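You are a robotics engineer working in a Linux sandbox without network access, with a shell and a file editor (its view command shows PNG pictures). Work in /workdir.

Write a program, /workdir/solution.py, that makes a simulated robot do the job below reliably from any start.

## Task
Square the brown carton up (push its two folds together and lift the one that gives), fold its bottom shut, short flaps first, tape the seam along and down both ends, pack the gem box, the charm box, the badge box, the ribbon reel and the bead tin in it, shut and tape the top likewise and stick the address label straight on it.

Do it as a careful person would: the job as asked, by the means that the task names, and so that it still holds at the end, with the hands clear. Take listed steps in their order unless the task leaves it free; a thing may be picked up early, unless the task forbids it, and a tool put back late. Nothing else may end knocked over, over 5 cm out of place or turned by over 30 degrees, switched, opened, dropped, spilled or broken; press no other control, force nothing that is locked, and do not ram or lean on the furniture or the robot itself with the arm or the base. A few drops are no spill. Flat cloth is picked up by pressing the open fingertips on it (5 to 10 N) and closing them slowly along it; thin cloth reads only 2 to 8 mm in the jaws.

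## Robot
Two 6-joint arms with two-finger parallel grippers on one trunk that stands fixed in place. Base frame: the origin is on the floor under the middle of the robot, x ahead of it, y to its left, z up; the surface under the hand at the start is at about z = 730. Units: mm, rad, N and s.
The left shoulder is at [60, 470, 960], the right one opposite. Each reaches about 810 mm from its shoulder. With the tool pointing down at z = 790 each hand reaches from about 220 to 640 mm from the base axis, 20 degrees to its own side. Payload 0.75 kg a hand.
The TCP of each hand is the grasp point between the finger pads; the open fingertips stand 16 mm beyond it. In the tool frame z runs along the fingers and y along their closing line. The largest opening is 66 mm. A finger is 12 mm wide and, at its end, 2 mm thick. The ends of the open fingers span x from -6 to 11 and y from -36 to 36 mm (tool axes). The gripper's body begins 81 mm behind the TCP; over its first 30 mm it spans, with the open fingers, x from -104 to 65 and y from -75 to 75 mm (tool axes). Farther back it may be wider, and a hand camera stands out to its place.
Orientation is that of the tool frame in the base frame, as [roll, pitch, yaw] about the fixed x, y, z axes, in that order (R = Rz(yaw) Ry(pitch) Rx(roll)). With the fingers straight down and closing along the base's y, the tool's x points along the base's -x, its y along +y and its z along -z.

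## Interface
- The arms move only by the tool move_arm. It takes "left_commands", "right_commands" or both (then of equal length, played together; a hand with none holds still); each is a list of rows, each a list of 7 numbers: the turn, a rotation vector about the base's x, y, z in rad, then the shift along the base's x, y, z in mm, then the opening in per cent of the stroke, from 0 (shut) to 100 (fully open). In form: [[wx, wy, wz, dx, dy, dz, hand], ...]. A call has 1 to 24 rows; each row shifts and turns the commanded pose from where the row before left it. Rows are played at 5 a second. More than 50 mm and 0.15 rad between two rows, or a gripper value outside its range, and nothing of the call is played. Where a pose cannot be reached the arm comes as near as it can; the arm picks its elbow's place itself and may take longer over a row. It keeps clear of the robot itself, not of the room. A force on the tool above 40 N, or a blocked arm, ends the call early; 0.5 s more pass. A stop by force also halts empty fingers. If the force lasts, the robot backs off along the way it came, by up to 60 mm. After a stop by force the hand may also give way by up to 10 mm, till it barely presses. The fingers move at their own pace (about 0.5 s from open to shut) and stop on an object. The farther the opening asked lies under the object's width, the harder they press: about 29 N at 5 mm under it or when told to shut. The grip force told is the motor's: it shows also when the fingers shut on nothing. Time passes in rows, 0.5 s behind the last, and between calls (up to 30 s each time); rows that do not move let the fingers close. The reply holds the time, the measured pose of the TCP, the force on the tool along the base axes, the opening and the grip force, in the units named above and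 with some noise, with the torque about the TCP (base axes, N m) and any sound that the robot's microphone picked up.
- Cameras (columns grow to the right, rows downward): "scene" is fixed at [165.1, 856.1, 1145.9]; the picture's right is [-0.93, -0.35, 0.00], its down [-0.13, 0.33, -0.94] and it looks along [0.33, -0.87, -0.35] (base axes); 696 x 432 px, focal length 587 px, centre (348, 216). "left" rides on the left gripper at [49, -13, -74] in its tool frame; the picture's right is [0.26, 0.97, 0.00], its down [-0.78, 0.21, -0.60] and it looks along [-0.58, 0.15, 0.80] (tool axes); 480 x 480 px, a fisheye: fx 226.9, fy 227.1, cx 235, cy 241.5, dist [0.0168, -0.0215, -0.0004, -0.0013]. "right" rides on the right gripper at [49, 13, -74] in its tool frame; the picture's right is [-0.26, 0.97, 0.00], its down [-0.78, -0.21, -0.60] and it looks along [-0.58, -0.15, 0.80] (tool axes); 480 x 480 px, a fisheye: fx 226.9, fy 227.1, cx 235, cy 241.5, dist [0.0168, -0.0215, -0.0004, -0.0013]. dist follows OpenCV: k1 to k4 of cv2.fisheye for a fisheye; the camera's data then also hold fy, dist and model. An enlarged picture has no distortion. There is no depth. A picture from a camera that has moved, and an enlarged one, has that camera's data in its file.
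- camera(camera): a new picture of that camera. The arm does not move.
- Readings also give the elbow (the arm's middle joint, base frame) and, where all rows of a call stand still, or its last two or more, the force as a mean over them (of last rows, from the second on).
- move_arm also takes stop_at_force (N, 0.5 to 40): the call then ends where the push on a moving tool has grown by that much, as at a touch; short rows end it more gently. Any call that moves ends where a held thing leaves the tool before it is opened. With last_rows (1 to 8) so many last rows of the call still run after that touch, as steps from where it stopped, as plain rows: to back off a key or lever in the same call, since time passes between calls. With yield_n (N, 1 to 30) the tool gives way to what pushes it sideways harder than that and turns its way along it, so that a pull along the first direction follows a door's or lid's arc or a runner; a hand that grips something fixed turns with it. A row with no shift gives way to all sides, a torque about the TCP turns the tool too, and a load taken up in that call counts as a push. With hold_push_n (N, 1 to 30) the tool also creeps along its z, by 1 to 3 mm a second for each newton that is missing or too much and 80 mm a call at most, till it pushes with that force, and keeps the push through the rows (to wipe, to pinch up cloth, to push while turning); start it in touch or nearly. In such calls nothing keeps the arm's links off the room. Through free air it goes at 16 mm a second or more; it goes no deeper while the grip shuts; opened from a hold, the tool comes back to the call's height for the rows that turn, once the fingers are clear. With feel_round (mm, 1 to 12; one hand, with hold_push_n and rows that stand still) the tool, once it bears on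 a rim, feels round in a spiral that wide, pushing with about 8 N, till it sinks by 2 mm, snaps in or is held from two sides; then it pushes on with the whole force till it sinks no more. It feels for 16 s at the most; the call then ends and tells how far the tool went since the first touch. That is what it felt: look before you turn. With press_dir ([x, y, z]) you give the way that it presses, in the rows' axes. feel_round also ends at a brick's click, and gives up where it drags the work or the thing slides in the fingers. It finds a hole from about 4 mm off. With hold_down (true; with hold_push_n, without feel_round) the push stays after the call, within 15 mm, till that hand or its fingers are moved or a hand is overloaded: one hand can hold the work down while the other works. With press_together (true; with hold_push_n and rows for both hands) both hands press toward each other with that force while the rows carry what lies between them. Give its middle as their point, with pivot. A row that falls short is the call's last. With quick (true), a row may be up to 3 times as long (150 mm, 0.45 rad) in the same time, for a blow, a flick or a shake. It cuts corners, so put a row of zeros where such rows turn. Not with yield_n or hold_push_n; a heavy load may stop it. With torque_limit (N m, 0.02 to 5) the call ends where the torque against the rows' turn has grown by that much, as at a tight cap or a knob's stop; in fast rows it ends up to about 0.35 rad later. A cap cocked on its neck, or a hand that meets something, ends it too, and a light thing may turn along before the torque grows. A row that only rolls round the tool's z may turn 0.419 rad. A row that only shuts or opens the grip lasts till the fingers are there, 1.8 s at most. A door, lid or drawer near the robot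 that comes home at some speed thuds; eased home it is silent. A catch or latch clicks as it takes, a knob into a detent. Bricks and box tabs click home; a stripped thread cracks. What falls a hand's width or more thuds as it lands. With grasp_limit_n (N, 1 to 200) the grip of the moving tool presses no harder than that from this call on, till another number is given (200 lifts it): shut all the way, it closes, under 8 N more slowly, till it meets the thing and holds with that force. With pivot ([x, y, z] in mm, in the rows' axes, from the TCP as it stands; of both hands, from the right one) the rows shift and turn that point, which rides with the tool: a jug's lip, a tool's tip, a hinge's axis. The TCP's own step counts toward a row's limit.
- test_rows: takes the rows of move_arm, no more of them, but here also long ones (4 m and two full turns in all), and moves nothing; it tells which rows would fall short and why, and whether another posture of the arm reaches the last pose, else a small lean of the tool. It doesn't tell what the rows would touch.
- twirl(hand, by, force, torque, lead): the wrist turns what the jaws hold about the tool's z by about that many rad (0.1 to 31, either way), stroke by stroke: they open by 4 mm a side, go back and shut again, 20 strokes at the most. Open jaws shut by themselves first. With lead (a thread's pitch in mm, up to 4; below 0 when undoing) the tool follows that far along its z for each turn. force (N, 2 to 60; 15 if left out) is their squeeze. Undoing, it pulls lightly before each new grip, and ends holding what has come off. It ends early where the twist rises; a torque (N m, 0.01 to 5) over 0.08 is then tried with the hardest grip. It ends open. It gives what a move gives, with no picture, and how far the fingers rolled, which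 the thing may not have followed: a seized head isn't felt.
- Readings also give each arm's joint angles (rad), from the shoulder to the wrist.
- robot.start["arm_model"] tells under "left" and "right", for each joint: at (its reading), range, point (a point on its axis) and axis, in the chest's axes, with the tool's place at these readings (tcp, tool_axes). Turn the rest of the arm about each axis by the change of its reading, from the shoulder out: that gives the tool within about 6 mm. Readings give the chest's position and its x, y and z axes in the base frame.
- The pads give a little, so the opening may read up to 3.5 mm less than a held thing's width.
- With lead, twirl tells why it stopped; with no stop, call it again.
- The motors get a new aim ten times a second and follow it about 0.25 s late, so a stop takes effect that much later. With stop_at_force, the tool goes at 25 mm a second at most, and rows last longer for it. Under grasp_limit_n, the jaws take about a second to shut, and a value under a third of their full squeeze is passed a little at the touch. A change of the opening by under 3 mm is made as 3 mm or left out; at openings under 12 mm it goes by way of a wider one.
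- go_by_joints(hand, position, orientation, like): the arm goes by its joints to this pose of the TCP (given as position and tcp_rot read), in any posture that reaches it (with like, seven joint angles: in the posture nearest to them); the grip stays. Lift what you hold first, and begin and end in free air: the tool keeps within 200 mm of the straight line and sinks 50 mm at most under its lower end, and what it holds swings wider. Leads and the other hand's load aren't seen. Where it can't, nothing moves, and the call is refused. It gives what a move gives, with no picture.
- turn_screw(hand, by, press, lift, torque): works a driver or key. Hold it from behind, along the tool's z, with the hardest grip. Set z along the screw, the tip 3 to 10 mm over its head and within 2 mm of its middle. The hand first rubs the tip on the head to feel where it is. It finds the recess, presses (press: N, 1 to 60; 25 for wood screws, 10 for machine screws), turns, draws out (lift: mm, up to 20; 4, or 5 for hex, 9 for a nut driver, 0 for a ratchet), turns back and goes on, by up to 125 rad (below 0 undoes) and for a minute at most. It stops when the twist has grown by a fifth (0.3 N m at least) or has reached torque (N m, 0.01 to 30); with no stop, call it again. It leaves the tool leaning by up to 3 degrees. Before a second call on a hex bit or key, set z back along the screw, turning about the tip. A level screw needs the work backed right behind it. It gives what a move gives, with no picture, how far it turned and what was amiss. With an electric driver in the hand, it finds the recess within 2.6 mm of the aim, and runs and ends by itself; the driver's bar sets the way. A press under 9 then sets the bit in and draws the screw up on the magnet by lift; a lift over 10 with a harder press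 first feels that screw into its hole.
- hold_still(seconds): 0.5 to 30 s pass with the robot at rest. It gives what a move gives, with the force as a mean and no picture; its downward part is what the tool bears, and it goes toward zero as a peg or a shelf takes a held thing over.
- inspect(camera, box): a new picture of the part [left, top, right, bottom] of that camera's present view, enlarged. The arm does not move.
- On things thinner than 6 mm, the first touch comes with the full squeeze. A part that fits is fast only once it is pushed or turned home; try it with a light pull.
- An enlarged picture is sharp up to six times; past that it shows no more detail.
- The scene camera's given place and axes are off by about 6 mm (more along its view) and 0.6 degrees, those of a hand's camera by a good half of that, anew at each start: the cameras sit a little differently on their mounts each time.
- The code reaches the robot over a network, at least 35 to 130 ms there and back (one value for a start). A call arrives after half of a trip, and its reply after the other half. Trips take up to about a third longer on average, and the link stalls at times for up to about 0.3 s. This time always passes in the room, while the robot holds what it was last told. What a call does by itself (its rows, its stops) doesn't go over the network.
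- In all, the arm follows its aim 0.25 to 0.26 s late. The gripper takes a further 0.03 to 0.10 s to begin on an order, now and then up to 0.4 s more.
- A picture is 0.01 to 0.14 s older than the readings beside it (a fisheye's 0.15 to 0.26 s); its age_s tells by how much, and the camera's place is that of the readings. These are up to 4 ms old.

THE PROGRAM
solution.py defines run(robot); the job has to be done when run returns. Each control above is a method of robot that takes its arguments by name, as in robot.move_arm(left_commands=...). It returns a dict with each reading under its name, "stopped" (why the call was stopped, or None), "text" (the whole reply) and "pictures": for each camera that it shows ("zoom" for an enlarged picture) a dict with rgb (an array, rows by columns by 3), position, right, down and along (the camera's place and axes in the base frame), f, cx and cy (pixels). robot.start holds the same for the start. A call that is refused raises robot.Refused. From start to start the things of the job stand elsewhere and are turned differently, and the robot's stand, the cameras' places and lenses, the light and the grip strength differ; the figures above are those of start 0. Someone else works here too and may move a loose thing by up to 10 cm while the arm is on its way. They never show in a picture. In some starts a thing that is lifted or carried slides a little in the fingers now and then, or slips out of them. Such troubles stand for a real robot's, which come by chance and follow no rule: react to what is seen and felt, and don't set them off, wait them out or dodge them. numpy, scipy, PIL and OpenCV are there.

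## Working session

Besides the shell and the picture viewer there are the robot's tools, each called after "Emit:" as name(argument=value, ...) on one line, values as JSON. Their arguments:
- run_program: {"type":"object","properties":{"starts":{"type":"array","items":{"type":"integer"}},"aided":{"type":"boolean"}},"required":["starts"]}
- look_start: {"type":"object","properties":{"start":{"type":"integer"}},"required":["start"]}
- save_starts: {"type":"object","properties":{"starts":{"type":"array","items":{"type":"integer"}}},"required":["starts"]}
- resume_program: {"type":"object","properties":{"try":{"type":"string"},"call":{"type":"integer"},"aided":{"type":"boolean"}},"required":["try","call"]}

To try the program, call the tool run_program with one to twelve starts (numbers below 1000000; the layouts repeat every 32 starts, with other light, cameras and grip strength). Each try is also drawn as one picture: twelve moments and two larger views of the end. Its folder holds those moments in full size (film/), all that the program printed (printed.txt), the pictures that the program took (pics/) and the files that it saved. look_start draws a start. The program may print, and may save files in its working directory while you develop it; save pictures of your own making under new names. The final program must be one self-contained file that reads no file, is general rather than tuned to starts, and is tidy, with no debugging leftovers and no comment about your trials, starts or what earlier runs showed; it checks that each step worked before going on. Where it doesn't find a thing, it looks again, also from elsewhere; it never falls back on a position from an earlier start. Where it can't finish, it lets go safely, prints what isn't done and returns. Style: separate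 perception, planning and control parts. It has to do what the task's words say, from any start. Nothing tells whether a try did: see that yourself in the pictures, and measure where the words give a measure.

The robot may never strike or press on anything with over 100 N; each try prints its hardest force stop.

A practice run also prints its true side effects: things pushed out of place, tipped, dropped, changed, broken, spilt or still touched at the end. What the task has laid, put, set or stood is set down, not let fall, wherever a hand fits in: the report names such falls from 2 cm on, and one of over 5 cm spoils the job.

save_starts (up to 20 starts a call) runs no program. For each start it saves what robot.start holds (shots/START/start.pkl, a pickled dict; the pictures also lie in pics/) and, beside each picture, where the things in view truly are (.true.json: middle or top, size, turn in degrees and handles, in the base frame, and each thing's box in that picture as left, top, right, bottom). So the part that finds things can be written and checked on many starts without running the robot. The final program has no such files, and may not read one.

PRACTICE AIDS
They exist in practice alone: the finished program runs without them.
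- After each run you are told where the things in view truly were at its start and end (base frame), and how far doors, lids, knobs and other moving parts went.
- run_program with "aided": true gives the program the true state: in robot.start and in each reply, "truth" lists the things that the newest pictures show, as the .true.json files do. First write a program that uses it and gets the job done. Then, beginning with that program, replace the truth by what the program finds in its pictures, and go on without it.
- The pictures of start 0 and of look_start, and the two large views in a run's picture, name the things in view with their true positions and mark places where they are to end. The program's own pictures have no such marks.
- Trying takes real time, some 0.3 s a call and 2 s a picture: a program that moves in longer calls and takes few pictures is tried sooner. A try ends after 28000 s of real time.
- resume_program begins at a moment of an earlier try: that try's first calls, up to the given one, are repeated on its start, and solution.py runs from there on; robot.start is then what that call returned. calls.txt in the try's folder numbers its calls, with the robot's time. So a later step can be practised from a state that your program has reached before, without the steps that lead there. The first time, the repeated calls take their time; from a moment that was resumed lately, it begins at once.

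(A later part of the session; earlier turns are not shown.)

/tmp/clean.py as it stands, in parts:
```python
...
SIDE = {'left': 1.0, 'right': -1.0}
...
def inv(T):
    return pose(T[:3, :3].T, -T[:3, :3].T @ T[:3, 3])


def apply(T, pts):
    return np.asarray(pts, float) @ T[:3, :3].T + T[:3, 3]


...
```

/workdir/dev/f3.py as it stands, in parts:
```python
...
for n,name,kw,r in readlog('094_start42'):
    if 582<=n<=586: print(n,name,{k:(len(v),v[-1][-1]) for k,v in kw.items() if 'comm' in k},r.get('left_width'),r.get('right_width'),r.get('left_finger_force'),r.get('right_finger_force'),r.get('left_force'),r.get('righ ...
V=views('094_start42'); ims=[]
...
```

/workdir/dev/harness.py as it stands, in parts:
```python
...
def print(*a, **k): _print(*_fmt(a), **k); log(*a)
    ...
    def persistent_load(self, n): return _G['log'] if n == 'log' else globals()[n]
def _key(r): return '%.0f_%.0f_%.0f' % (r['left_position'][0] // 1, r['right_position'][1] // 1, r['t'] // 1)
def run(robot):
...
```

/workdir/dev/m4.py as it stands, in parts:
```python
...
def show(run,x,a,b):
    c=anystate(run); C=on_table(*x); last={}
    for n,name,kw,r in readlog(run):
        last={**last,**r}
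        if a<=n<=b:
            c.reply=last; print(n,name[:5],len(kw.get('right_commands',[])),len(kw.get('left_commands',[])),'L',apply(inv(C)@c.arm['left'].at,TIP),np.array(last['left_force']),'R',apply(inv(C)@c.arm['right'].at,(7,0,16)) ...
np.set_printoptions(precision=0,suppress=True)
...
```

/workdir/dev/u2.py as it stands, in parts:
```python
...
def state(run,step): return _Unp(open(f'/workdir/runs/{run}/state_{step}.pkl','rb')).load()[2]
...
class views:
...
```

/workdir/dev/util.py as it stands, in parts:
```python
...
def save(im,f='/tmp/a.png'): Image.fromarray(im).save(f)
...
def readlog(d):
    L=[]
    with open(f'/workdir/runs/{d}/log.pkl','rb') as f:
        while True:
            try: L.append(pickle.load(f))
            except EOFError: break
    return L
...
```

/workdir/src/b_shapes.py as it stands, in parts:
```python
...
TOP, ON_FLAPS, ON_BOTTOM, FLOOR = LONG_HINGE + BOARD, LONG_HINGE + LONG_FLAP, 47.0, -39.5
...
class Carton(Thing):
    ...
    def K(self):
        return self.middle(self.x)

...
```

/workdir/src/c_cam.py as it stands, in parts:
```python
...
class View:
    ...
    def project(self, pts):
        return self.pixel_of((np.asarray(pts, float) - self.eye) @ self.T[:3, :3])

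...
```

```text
truly, parts that move: brown carton left wall turns from 90 (shut) to 0 (open) degrees: 2 at the start, 2 to 94.9 on the way, 92.3 at the end; brown carton back bottom flap turns from 90 (shut) to 0 (open) degrees: 0 at the start, -1.2 to 90.5 on the way, 90 at the end; brown carton left top flap turns from 90 (shut) to 0 (open) degrees: 0 at the start, 0 to 154.6 on the way, 90 at the end; brown carton left bottom flap turns from 90 (shut) to 0 (open) degrees: 0 at the start, 0 to 156.4 on the way, 89.7 at the end; brown carton back wall turns from 90 (shut) to 0 (open) degrees: 178 at the start, 45.6 to 178 on the way, 87.7 at the end; brown carton front bottom flap turns from 90 (shut) to 0 (open) degrees: 0 at the start, -0.4 to 90.5 on the way, 90 at the end; brown carton front top flap turns from 90 (shut) to 0 (open) degrees: 0 at the start, -2.2 to 90.4 on the way, 90.3 at the end; brown carton back top flap turns from 90 (shut) to 0 (open) degrees: 0 at the start, -0.3 to 90.3 on the way, 90.1 at the end
== survey 85 (cpu 16) [414  83   0   2]
   table 728.8 E 245 gun [ 453.2 -276.9] label [ 468.4 -437.4   -0.2] shares [ 9.   9.   9.   9.1  9.5 10.   8.9 10. ]
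== square 141 (cpu 5) [479 120  -4  90]
spot [415 -60 152  92  24  41  51  50  27  63  61  83  38  37]
== stand 162 (cpu 4) [419 -58 152  92]
   short [1.  2.  0.1] [-5.6  3.2  1.2]
   [173] STOP stopped in row 1 (left hand): the held thing left the tool <shut_carton:2273 fold_short_flaps:2115>
   gun 0.91 [-3.3  0.6 10.6]
   tape + + + + + + + + + + + + + 6 8
== tape 282 (cpu 3) [419 -72 152  93]
turn [439.1 -27.2] 12.04
== turn 314 (cpu 1) [437 -24  69  88]
spot [405  45 135 105  24  21  49  21]
   [351] STOP stopped in row 4 (left hand): the held thing left the tool <pack:2369 pack_item:2360 put_in:2325 go:1762>
the grip was lost; backing off
     at [351] pack_item:2360 put_in:2325 fly:1773 go:1762 swing:1720
== pack 545 (cpu 5) [404  43 137  88]
spot [425 -60 148 102  21  20  51  31  48  32  27  64]
   short [ 4.1  4.1 -2.1] [-2.7  1.7  1.3]
   [578] STOP stopped in row 1 (left hand): the held thing left the tool <shut_carton:2273 fold_short_flaps:2115>
   gun 0.96 [-10.9  -0.7  12.1]
   tape + + + + + + + + + + + + + + +
== tape2 690 (cpu 3) [418 -70 150  88]
label -10.0 25.0 1 19.62
   label [-0.7 -0.3  1.1 19.6] 0.83
   label on top [-5.4 33.4  0.2]
== label 752 (cpu 2) [ 445 -102  154   88]

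start 79: the program ran to its end; ended at 1402 s after 800 calls; force stops 0; side effects: none; picture: runs/095_start79/film.png
truly, at the start (base frame, mm): brown carton middle [410.0, -20.0, 732.0], turned -90.0 degrees; gem box middle [331.0, 149.0, 744.0], turned 173.0 degrees; brown carton inside top [370.0, -20.0, 808.0], turned -90.0 degrees; charm box middle [296.0, 335.0, 745.0], turned 89.0 degrees; badge box middle [385.0, 370.0, 742.0], turned -43.0 degrees; ribbon reel middle [521.0, 327.0, 744.0], turned 79.0 degrees; bead tin middle [437.0, 219.0, 743.0], turned -28.0 degrees; address label middle [465.0, -540.0, 805.0], turned -90.0 degrees; brown carton back wall middle [410.0, -170.0, 741.0], turned to 178.0 degrees (shut 90.0, open 0.0); brown carton back bottom flap middle [326.0, -170.0, 741.0], turned to 0.0 degrees (shut 90.0, open 0.0); brown carton right wall middle [410.0, -205.0, 734.0], turned to 2.0 degrees (shut 90.0, open 0.0); brown carton back top flap middle [494.0, -170.0, 741.0], turned to 0.0 degrees (shut 90.0, open 0.0); brown carton right bottom flap middle [330.0, -205.0, 734.0], turned to -0.0 degrees (shut 90.0, open 0.0); brown carton front bottom flap middle [326.0, -20.0, 732.0], turned to 0.0 degrees (shut 90.0, open 0.0); brown carton right top flap middle [490.0, -205.0, 734.0], turned to -0.0 degrees (shut 90.0, open 0.0); brown carton left wall middle [410.0, 15.0, 738.0], turned to 2.0 degrees (shut 90.0, open 0.0)
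truly, at the end (base frame, mm): brown carton middle [478.0, -41.0, 777.0], turned -25.0 degrees; address label middle [432.0, -139.0, 826.0], turned 65.0 degrees; brown carton back top flap middle [424.0, -143.0, 823.0], turned to 90.3 degrees (shut 90.0, open 0.0); brown carton left top flap middle [376.0, -79.0, 819.0], turned to 90.0 degrees (shut 90.0, open 0.0); brown carton back wall middle [408.0, -177.0, 777.0], turned to 87.8 degrees (shut 90.0, open 0.0); brown carton left wall middle [342.0, -62.0, 777.0], turned to 92.2 degrees (shut 90.0, open 0.0); brown carton front top flap middle [462.0, -75.0, 823.0], turned to 90.2 degrees (shut 90.0, open 0.0); brown carton right top flap middle [510.0, -139.0, 819.0], turned to 90.5 degrees (shut 90.0, open 0.0); brown carton right wall middle [544.0, -156.0, 777.0], turned to 92.2 degrees (shut 90.0, open 0.0); red tape gun middle [463.0, -394.0, 759.0], turned -2.0 degrees; label feeder middle [491.0, -540.0, 767.0], turned -90.0 degrees
truly, parts that move: brown carton back wall turns from 90 (shut) to 0 (open) degrees: 178 at the start, 46.4 to 178 on the way, 87.8 at the end; brown carton back bottom flap turns from 90 (shut) to 0 (open) degrees: 0 at the start, -1.9 to 90.4 on the way, 90 at the end; brown carton right wall turns from 90 (shut) to 0 (open) degrees: 2 at the start, 2 to 133.6 on the way, 92.2 at the end; brown carton back top flap turns from 90 (shut) to 0 (open) degrees: 0 at the start, -1.1 to 90.4 on the way, 90.3 at the end; brown carton right bottom flap turns from 90 (shut) to 0 (open) degrees: -0 at the start, -0 to 154.7 on the way, 89.7 at the end; brown carton front bottom flap turns from 90 (shut) to 0 (open) degrees: 0 at the start, -1.7 to 90.4 on the way, 90 at the end; brown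 carton right top flap turns from 90 (shut) to 0 (open) degrees: -0 at the start, -0 to 156.8 on the way, 90.5 at the end; brown carton left wall turns from 90 (shut) to 0 (open) degrees: 2 at the start, 2 to 94.6 on the way, 92.2 at the end
== survey 85 (cpu 18) [419 -19   0   2]
   table 729.4 E 249 gun [ 456.7 -381. ] label [ 472.  -540.7   -0.2] shares [ 9.4  9.8  9.1  8.7 10.   8.6  8.4 10. ]
== square 140 (cpu 4) [488 -17 -10  88]
spot [425 -75 148  98  57  29  22  32  36  53  57  60  48  36]
== stand 162 (cpu 2) [429 -82 148  83]
   short [2.7 4.1 1.2] [-8.1  3.5  1.4]
   [170] STOP stopped in row 3 (left hand): the held thing left the tool <shut_carton:2273 fold_short_flaps:2115>
   gun 0.97 [-4.5 -0.4  4.6]
   tape + + + + + + 9 10 11 + + 1 1 6 7
   tape + + + + + + + + + + + 1 1 + +
   gun 0.92 [-7.   0.8 13.4]
   tape + + + + + + + + + + + + + 5 5
== tape 353 (cpu 4) [ 428 -104  149   94]
turn [447.6 -58.6] 12.47
== turn 385 (cpu 1) [446 -56  69  88]
spot [315 -45 105  11  17  10  42  11]
spot [420  30 135 116  67  33]
== pack 593 (cpu 135) [424  22 134  87]
spot [425 -60 148  98  57  21  23  32  48  33  27  65]
no clear way for the right hand; backing off
     at [611] shut_carton:2272 stand_for_shutting:2090 stand_at_best:2083 find_carton:1851 find:1839 look_at:1791 fly:1773 go:1762 route:1051
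   short [ 4.7  4.4 -0.1] [-3.4  1.8 -0.6]
   [630] STOP stopped in row 2 (right hand): the held thing left the tool <shut_carton:2273 fold_short_flaps:2115>
   gun 0.9 [-1.5 -0.7  3. ]
   tape + + + + + + + + + + + + + + +
== tape2 738 (cpu 4) [419 -74 151  88]
label -30.0 25.0 1 21.54
   label [-0.   0.2 -0.7 16.4] 0.66
   label on top [-4.1 31.8  0.4]
== label 800 (cpu 2) [ 451 -108  155   88]

start 80: the program ran to its end; ended at 1212 s after 701 calls; force stops 0; side effects: none; picture: runs/095_start80/film.png
truly, at the start (base frame, mm): brown carton middle [438.0, 46.0, 732.0], turned -83.0 degrees; gem box middle [333.0, 238.0, 744.0], turned -107.0 degrees; brown carton inside top [399.0, 41.0, 808.0], turned -83.0 degrees; charm box middle [577.0, 395.0, 745.0], turned -19.0 degrees; badge box middle [404.0, 422.0, 742.0], turned 88.0 degrees; ribbon reel middle [479.0, 414.0, 744.0], turned 102.0 degrees; bead tin middle [479.0, 310.0, 743.0], turned -2.0 degrees; address label middle [484.0, -441.0, 805.0], turned -78.0 degrees; label feeder middle [509.0, -435.0, 767.0], turned -78.0 degrees; folded blue t-shirt middle [365.0, -910.0, 761.0], turned -89.0 degrees; folded blue t-shirt middle [375.0, -906.0, 740.0], turned -91.0 degrees; blue t-shirt middle [643.0, -869.0, 761.0], its own corners (two of the hem, then the upper outer ends) [[656.0, -903.0, 737.0], [660.0, -876.0, 731.0], [728.0, -811.0, 731.0], [542.0, -897.0, 731.0]], the middle of its top edge [625.0, -825.0, 732.0], 21% lying open; red tape gun middle [499.0, -281.0, 759.0], turned 2.0 degrees; brown carton left wall middle [434.0, 80.0, 738.0], turned to 2.0 degrees (shut 90.0, open 0.0); brown carton left top flap middle [513.0, 90.0, 738.0], turned to 0.0 degrees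 (shut 90.0, open 0.0); brown carton left bottom flap middle [354.0, 70.0, 738.0], turned to 0.0 degrees (shut 90.0, open 0.0)
truly, at the end (base frame, mm): brown carton middle [472.0, 68.0, 777.0], turned -60.0 degrees; gem box middle [433.0, 20.0, 750.0], turned 30.0 degrees; brown carton inside top [405.0, 29.0, 738.0], turned -60.0 degrees; charm box middle [577.0, 395.0, 745.0], turned -19.0 degrees; badge box middle [404.0, 422.0, 742.0], turned 88.0 degrees; ribbon reel middle [479.0, 414.0, 744.0], turned 102.0 degrees; bead tin middle [479.0, 310.0, 743.0], turned -2.0 degrees; address label middle [484.0, -441.0, 805.0], turned -78.0 degrees; label feeder middle [509.0, -435.0, 767.0], turned -78.0 degrees; red tape gun middle [510.0, -285.0, 759.0], turned 2.0 degrees
truly, parts that move: brown carton left wall turns from 90 (shut) to 0 (open) degrees: 2 at the start, 2 to 134.5 on the way, 92.3 at the end; brown carton left top flap turns from 90 (shut) to 0 (open) degrees: 0 at the start, 0 to 0 on the way, -0 at the end; brown carton left bottom flap turns from 90 (shut) to 0 (open) degrees: 0 at the start, 0 to 152.4 on the way, 89.8 at the end; brown carton right bottom flap turns from 90 (shut) to 0 (open) degrees: -0 at the start, -0 to 155.3 on the way, 89.8 at the end; brown carton right wall turns from 90 (shut) to 0 (open) degrees: 2 at the start, 2 to 96.3 on the way, 92.3 at the end; brown carton back wall turns from 90 (shut) to 0 (open) degrees: 178 at the start, 45.5 to 178 on the way, 87.7 at the end; brown carton back bottom flap turns from 90 (shut) to 0 (open) degrees: 0 at the start, -2.6 to 90.4 on the way, 90.1 at the end; brown carton back top flap turns from 90 (shut) to 0 (open) degrees: 0 at the start, -1.8 to 0.5 on the way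, -0.8 at the end
== survey 85 (cpu 18) [440  45   7   2]
   table 732.1 E 293 gun [ 499.3 -281.4] label [ 483.1 -442.3   11.9] shares [ 9.   9.4  9.1  8.8 10.   9.   9.4  9.9]
== square 142 (cpu 4) [508  85  -9  90]
spot [425 -75 148  54  28  29  43  31  35  54  58  59  48  36]
== stand 166 (cpu 2) [420 -68 149  84]
   short [2.1 5.9 0. ] [-8.8  4.5  0.4]
   [174] STOP stopped in row 3 (left hand): the held thing left the tool <shut_carton:2273 fold_short_flaps:2115>
   gun 0.94 [-0.8 -1.4  2.8]
   tape + + + + + + + + + + + + + 9 8
== tape 277 (cpu 3) [417 -92 149  93]
turn [437.2 -46.6] 14.78
== turn 309 (cpu 1) [438 -45  70  88]
spot [405  30 120  57  39  22  50  21]
the badge box was turned; backing off
     at [373] pack_item:2358 take_item:2307
the badge box was turned; backing off
     at [394] pack_item:2358 take_item:2307
the badge box was turned; backing off
     at [415] pack_item:2358 take_item:2307
the badge box was turned; backing off
     at [436] pack_item:2358 take_item:2307
the badge box was turned; backing off
     at [441] pack:2369 persist:1950 pack_item:2358 take_item:2307
the badge box was turned; backing off
     at [459] pack_item:2358 take_item:2307
the badge box was turned; backing off
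     at [480] pack_item:2358 take_item:2307
the badge box was turned; backing off
     at [501] pack_item:2358 take_item:2307
the badge box was turned; backing off
     at [522] pack_item:2358 take_item:2307
the badge box was turned; backing off
     at [527] pack:2369 persist:1950 pack_item:2358 take_item:2307
the badge box was turned; backing off
     at [545] pack_item:2358 take_item:2307
the badge box was turned; backing off
     at [566] pack_item:2358 take_item:2307
the badge box was turned; backing off
     at [587] pack_item:2358 take_item:2307
the badge box was turned; backing off
     at [608] pack_item:2358 take_item:2307
the badge box was turned; backing off
     at [613] pack:2369 persist:1950 pack_item:2358 take_item:2307
the badge box was turned; backing off
     at [631] pack_item:2358 take_item:2307
the badge box was turned; backing off
     at [652] pack_item:2358 take_item:2307
the badge box was turned; backing off
     at [673] pack_item:2358 take_item:2307
the badge box was turned; backing off
     at [694] pack_item:2358 take_item:2307
the badge box was turned; backing off
     at [699] pack:2369 persist:1950 pack_item:2358 take_item:2307
FAILED Stuck('the badge box was turned')
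```

```bash
cd /workdir/dev; cat > f9.py <<'E'
from u2 import *
r=sys.argv[1]; a,b=int(sys.argv[2]),int(sys.argv[3]); c=state(r,'tape2'); K=c.world.carton.K; print(c.world.carton.x)
for n,name,kw,rp in readlog(r):
    if a<=n<=b and 'left_position' in rp:
        c.reply=rp; o=[]
        for s in SIDE:
            T=inv(K)@c.arm[s].at; o.append('%s %s w%.0f f%s'%(s[0],np.round(apply(T,(-4,0,16))-(0,0,TOP),1),rp[s+'_width'],np.round(np.array(rp[s+'_force'])@K[:3,:3]).astype(int)))
        print(n,name[:4],''.join(k[0] for k in kw if 'comm' in k),*o,(rp['stopped'] or '')[:30])
E
python3 f9.py 095_start71 743 758; grep -E "^\[7[2-5]" ../runs/095_start71/log.txt | cut -c1-150; python3 f9.py 095_start70 664 700
```

```text
[414.44 -76.05 150.44 730.1   89.62  90.    89.57  85.27  86.7   47.  ]
743 move l l [40.9 30.6 89.1] w66 f[-2  1  4] r [-38.6  31.   66.8] w0 f[ 7 12  2] 
744 move r l [41.  30.8 86.9] w66 f[ 1 -1  3] r [-39.7  30.3  67.4] w0 f[ 9 12  1] 
745 move r l [41.  30.7 86.7] w66 f[2 0 2] r [-40.7  31.1  68.4] w0 f[5 8 2] 
746 move r l [41.1 30.6 86.5] w66 f[1 0 2] r [-40.6  29.5  68.3] w0 f[6 9 2] 
747 move r l [41.5 30.7 85.8] w66 f[2 0 1] r [-39.9  30.4   8.2] w0 f[4 8 5] 
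748 move l l [41.  31.9 14.1] w0 f[-3  2  4] r [-40.   30.3   8.1] w0 f[4 8 5] 
749 move l l [40.4 30.3  6.1] w0 f[ 6 -5 22] r [-40.4  30.5   7.8] w0 f[4 7 5] 
750 move r l [40.  30.5  5.9] w0 f[ 5 -5 22] r [-39.2  29.9   9.8] w25 f[4 8 6] 
751 move r l [38.2 30.6  5.1] w0 f[ 3 -2 18] r [-48.6  27.   10.4] w26 f[20 17 -2] 
752 move r l [25.1 25.6 20.1] w0 f[1 0 0] r [-66.6  20.6  34.3] w26 f[ -6 -11  -4] stopped in row 2 (right hand):
753 move l l [25.  25.9 20.4] w15 f[-2  0  2] r [-66.9  21.3  33.7] w30 f[-5 -9 -3] 
754 move r l [25.1 26.  20.2] w15 f[-1  2  1] r [-64.8  22.2  27.4] w45 f[ 0  0 -6] 
755 move l l [ 41.2   7.7 128.3] w15 f[-9  4 -4] r [-64.8  22.   27.8] w45 f[ 1  0 -7] 
756 move r l [ 41.3   7.4 128.4] w15 f[-9  4 -5] r [-69.6  17.7  96.3] w46 f[ 7 11 -2] 
757 go_b  l [ 45.3   6.1 120.6] w15 f[-6  3  1] r [-69.6  17.2  99.1] w46 f[ 8 12 -2] 
758 move l l [ 176.8 -403.9  340. ] w15 f[-7 -3  3] r [-69.4  17.4  99.3] w46 f[ 6  9 -3] 
[721] address label [ 559 -561   22  731] 0.95 err [-4.6 -1.1] -0.0
[721] label -10.0 25.0 1 22.61
[726]       unsettled right [-1.9 -1.3 -2.2] [ 1.2 -0.4 -4.3  4.6 -2.3  1.2]
[730]       unsettled right [-0.7 -0.4  1.4] [ 6.  -3.2 -4.1  8.1 -5.1 -1.3]
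[741]    label [-2.5  1.  -0.2 17.7] 0.81
[741] carton [416 -77 150 729  90  90  89  86  85  47] 0.73 err [ 0.4 -1.  -1. ] -0.6 | BBF=90 BTF=90 BW=90 FBF=90 FTF=90 LBF=90 LTF=90 LW=90 RBF=90 R
[746]       unsettled right [0.7 0.3 0.1] [ -0.4   2.4 -11.9   2.9   1.    0. ]
[747] laid [-0.3 -0.1  2. ]
[752]    [752] STOP stopped in row 2 (right hand): the force on the tool passed its limit at 40 N (the readings are from after the stop) <stick_label:
[752] a move ended early; backing off
[752]      at [752] stick_label:2434 lay_label:2421 move:1659
[426.44 -72.04 149.08 729.52  88.05  90.    89.6   89.27  89.79  47.  ]
664 move r l [188.5   6.4  82.4] w66 f[-2  1 -2] r [-40.9  33.6  73. ] w0 f[-1 -2  3] 
665 move l l [ 55.6 -48.7 169.3] w66 f[16 -5 -5] r [-40.6  33.9  71.9] w0 f[ 0 -2  4] 
666 hold  l [ 55.8 -47.4 169.2] w66 f[15 -4 -4] r [-40.6  34.   71.7] w0 f[-1 -1  2] 
668 move l l [ 97.8  24.8 175.9] w66 f[-13  10   3] r [-40.5  34.2  71.4] w0 f[ 1 -1  3] 
669 hold  l [ 97.7  24.5 176.1] w66 f[-9  8  0] r [-40.7  34.1  71.5] w0 f[-2 -1  3] 
671 move r l [ 97.7  24.5 176.3] w66 f[-8  7  1] r [-43.1  35.7  66.3] w0 f[ 9 11  3] 
672 move l l [37.6 31.2 89.4] w66 f[-2  2  5] r [-43.6  35.5  66.3] w0 f[ 8 11  2] 
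673 move r l [37.6 31.4 89.3] w66 f[-3  2  4] r [-43.6  35.   70.8] w0 f[10 12  2] 
674 move r l [37.7 31.1 89. ] w66 f[-2  2  4] r [-44.2  33.5  69.5] w0 f[-10 -14  -4] 
675 move r l [37.8 31.  88.7] w66 f[-2  1  3] r [-43.2  35.6  69.8] w0 f[-7 -9 -5] 
676 move r l [37.9 30.9 87.6] w66 f[-1  1  3] r [-45.6  36.1   9.3] w0 f[ 8 13  4] 
677 move l l [37.8 30.5 15.9] w0 f[-3  1  5] r [-45.7  36.1   9.3] w0 f[ 9 11  5] 
678 move l l [39.4 33.6 12.3] w0 f[-1 -1  3] r [-45.7  36.1   9.3] w0 f[ 9 12  4] 
679 move l l [39.1 35.   6.1] w0 f[ 6 -3 21] r [-45.9  36.    9.2] w0 f[ 7 10  4] 
680 move r l [39.  35.7  6.1] w0 f[ 6 -3 20] r [-44.3  35.4  11.9] w25 f[-1 -3  3] 
681 move r l [38.9 35.9  6.1] w0 f[ 5 -3 19] r [-74.8  35.1  20. ] w26 f[11 14  2] 
682 move r l [39.  36.   6.1] w0 f[ 5 -3 19] r [-105.7   36.8   74.1] w26 f[ 5  5 -3] 
683 move r l [39.  36.3  5.9] w0 f[ 3 -2 19] r [-170.8  216.9  364.4] w26 f[-5 -4  4] 
684 move l l [46.1 32.8  6. ] w0 f[-6  3  6] r [-170.8  217.6  363.6] w26 f[-5 -5  5] 
685 move l l [46.8 34.6  6. ] w0 f[ 4 -3 14] r [-170.7  217.7  363.5] w26 f[-5 -5  4] 
686 move l l [34.1 40.   5.5] w0 f[13 -4  9] r [-170.7  217.8  363.4] w26 f[-5 -5  4] 
687 move l l [33.  42.8  5.1] w0 f[ 1  0 15] r [-170.7  217.9  363.2] w26 f[-5 -5  3] 
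688 move l l [20.2 41.4  5.2] w0 f[13 -4  9] r [-170.7  218.1  363.1] w26 f[-4 -4  2] 
689 move l l [19.5 42.4  5.1] w0 f[10 -3 16] r [-170.8  218.2  363. ] w26 f[-4 -4  4] 
690 move l l [ 4.1 42.5  5.4] w0 f[14 -3  9] r [-170.7  218.3  362.8] w26 f[-4 -4  2] 
691 move l l [ 3.8 44.2  5. ] w0 f[12 -4 16] r [-170.8  218.3  362.8] w26 f[-3 -4  2] 
692 move l l [-15.1  42.1   5.2] w0 f[12 -3  7] r [-170.7  218.5  362.7] w26 f[-4 -3  2] 
693 move l l [-15.6  42.    4.9] w0 f[-6  2 11] r [-170.7  218.5  362.6] w26 f[-4 -3  2] 
694 move l l [-29.8  41.8   5.1] w0 f[14 -4  5] r [-170.7  218.6  362.6] w26 f[-3 -3  2] 
695 move l l [-31.5  42.    5. ] w0 f[ 6 -2 13] r [-170.8  218.4  362.6] w26 f[-3 -3  2] 
696 move l l [-45.3  45.3   4.8] w0 f[19 -5  8] r [-170.8  218.4  362.6] w26 f[-3 -3  2] 
697 move l l [-46.5  45.5   4.8] w0 f[10 -2 12] r [-170.7  218.5  362.6] w26 f[-4 -3  1] 
698 move l l [-49.7  34.6  51.6] w0 f[ 1 -1 -6] r [-170.8  218.6  362.6] w26 f[-3 -2  0] 
699 move l l [127.1  -7.6 159.7] w66 f[-12   8   0] r [-170.8  218.6  362.6] w26 f[-3 -3  0] 
700 hold  l [127.7 -10.3 158.9] w66 f[-13   9   2] r [-170.8  218.7  362.6] w26 f[-2 -2  0] 
```

View /workdir/runs/095_start71/film.png

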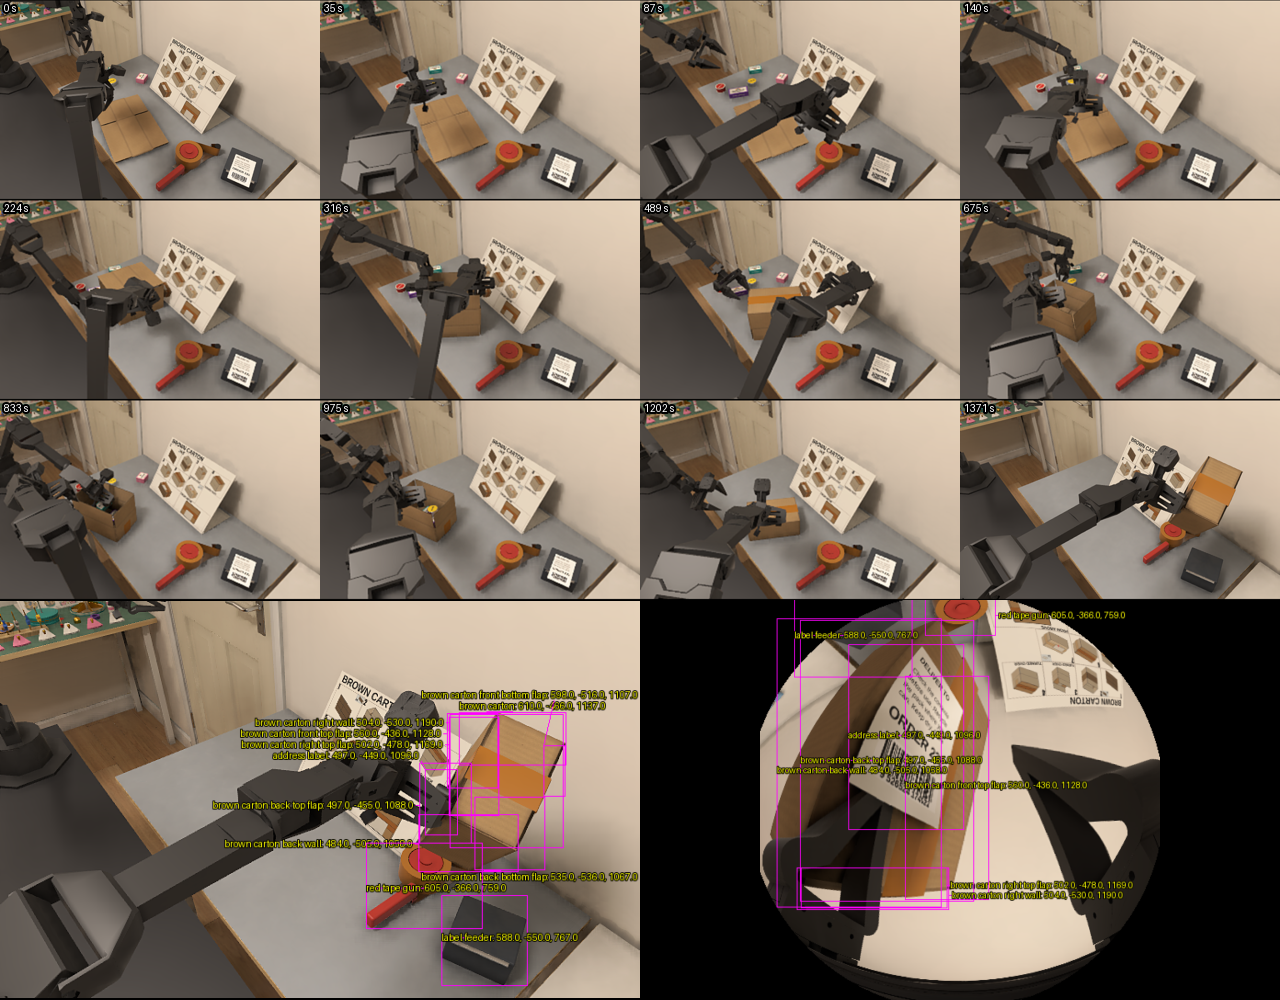

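```bash
cd /workdir/dev; cat > f10.py <<'E'
from u2 import *
V=views('095_start71'); print([ (k,V.L[k][0]['camera'][0]) for k in V if k>720])
ims=[]
def crop(v,p,h=70,s=3):
    c=np.clip(v.project(p).astype(int),h,480-h); return cv2.resize(v.rgb[c[1]-h:c[1]+h,c[0]-h:c[0]+h],None,fx=s,fy=s,interpolation=cv2.INTER_CUBIC)
ks=[k for k in V if k>735]
for k in ks[:8]:
    v=V[k]; c=V.c; p=apply(c.arm['right'].at,(0,0,25)); im=crop(v,p,120 if v.side=='right' else 60,3/2 if v.side=='right' else 3); cv2.putText(im,str(k),(5,20),0,0.7,(255,255,0),2); ims.append(im)
save(tile(ims,4))
for r in (64,65,67,70,71,73,75,77,78,79):
    L=[x for x in readlog('095_start%d'%r) if 'right_position' in x[3]]
    i=max(j for j,x in enumerate(L) if 'right_commands' in x[2] and abs(x[2]['right_commands'][-1][-1]-100*26/66)<0.1 and L[j-1][3]['right_width']<3)
    print(r,[(np.round(np.subtract(L[j][3]['right_position'],L[i][3]['right_position'])).astype(int).tolist(),np.round(L[j][3]['right_force']).astype(int).tolist()) for j in (i+1,)],np.round(np.sum(L[i+1][2]['right_commands'],0)[3:6]),L[i-1][3]['right_width'],L[i][3]['right_width'])
E
python3 f10.py
```

```text
[(721, 'r'), (738, 'l'), (741, 'l'), (763, 'l'), (766, 'r'), (769, 'r'), (772, 'l'), (775, 'r'), (778, 'l'), (781, 'r'), (784, 'l'), (787, 'l'), (790, 'r'), (793, 'r'), (796, 'l'), (799, 'l'), (802, 'r'), (812, 'l'), (816, 'r'), (819, 'r'), (822, 'l'), (825, 'r'), (828, 'r')]
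64 [([27, -16, 8], [-12, -3, 3])] [ 27. -19.  12.] 0.2 25.2
65 [([25, -20, 10], [-16, -5, 3])] [ 26. -20.  14.] 0.3 25.9
67 [([25, -18, 8], [-13, -3, 3])] [ 26. -20.  13.] 0.3 25.2
70 [([27, -15, 8], [-16, -6, 2])] [ 26. -16.  13.] 0.3 25.3
71 [([11, 0, 1], [-26, -5, -2])] [ 29. -17.  14.] 0.3 25.2
73 [([27, -15, 10], [-13, -3, 3])] [ 25. -15.  12.] 0.3 25.2
75 [([27, -18, 7], [-13, -4, 3])] [ 28. -19.  12.] 0.2 25.3
77 [([24, -17, 10], [-17, -4, 3])] [ 26. -18.  13.] 0.3 25.4
78 [([26, -15, 8], [-20, -8, 4])] [ 28. -18.  13.] 0.3 25.8
79 [([27, -17, 6], [-13, -3, 3])] [ 28. -19.  12.] 0.3 25.4
```

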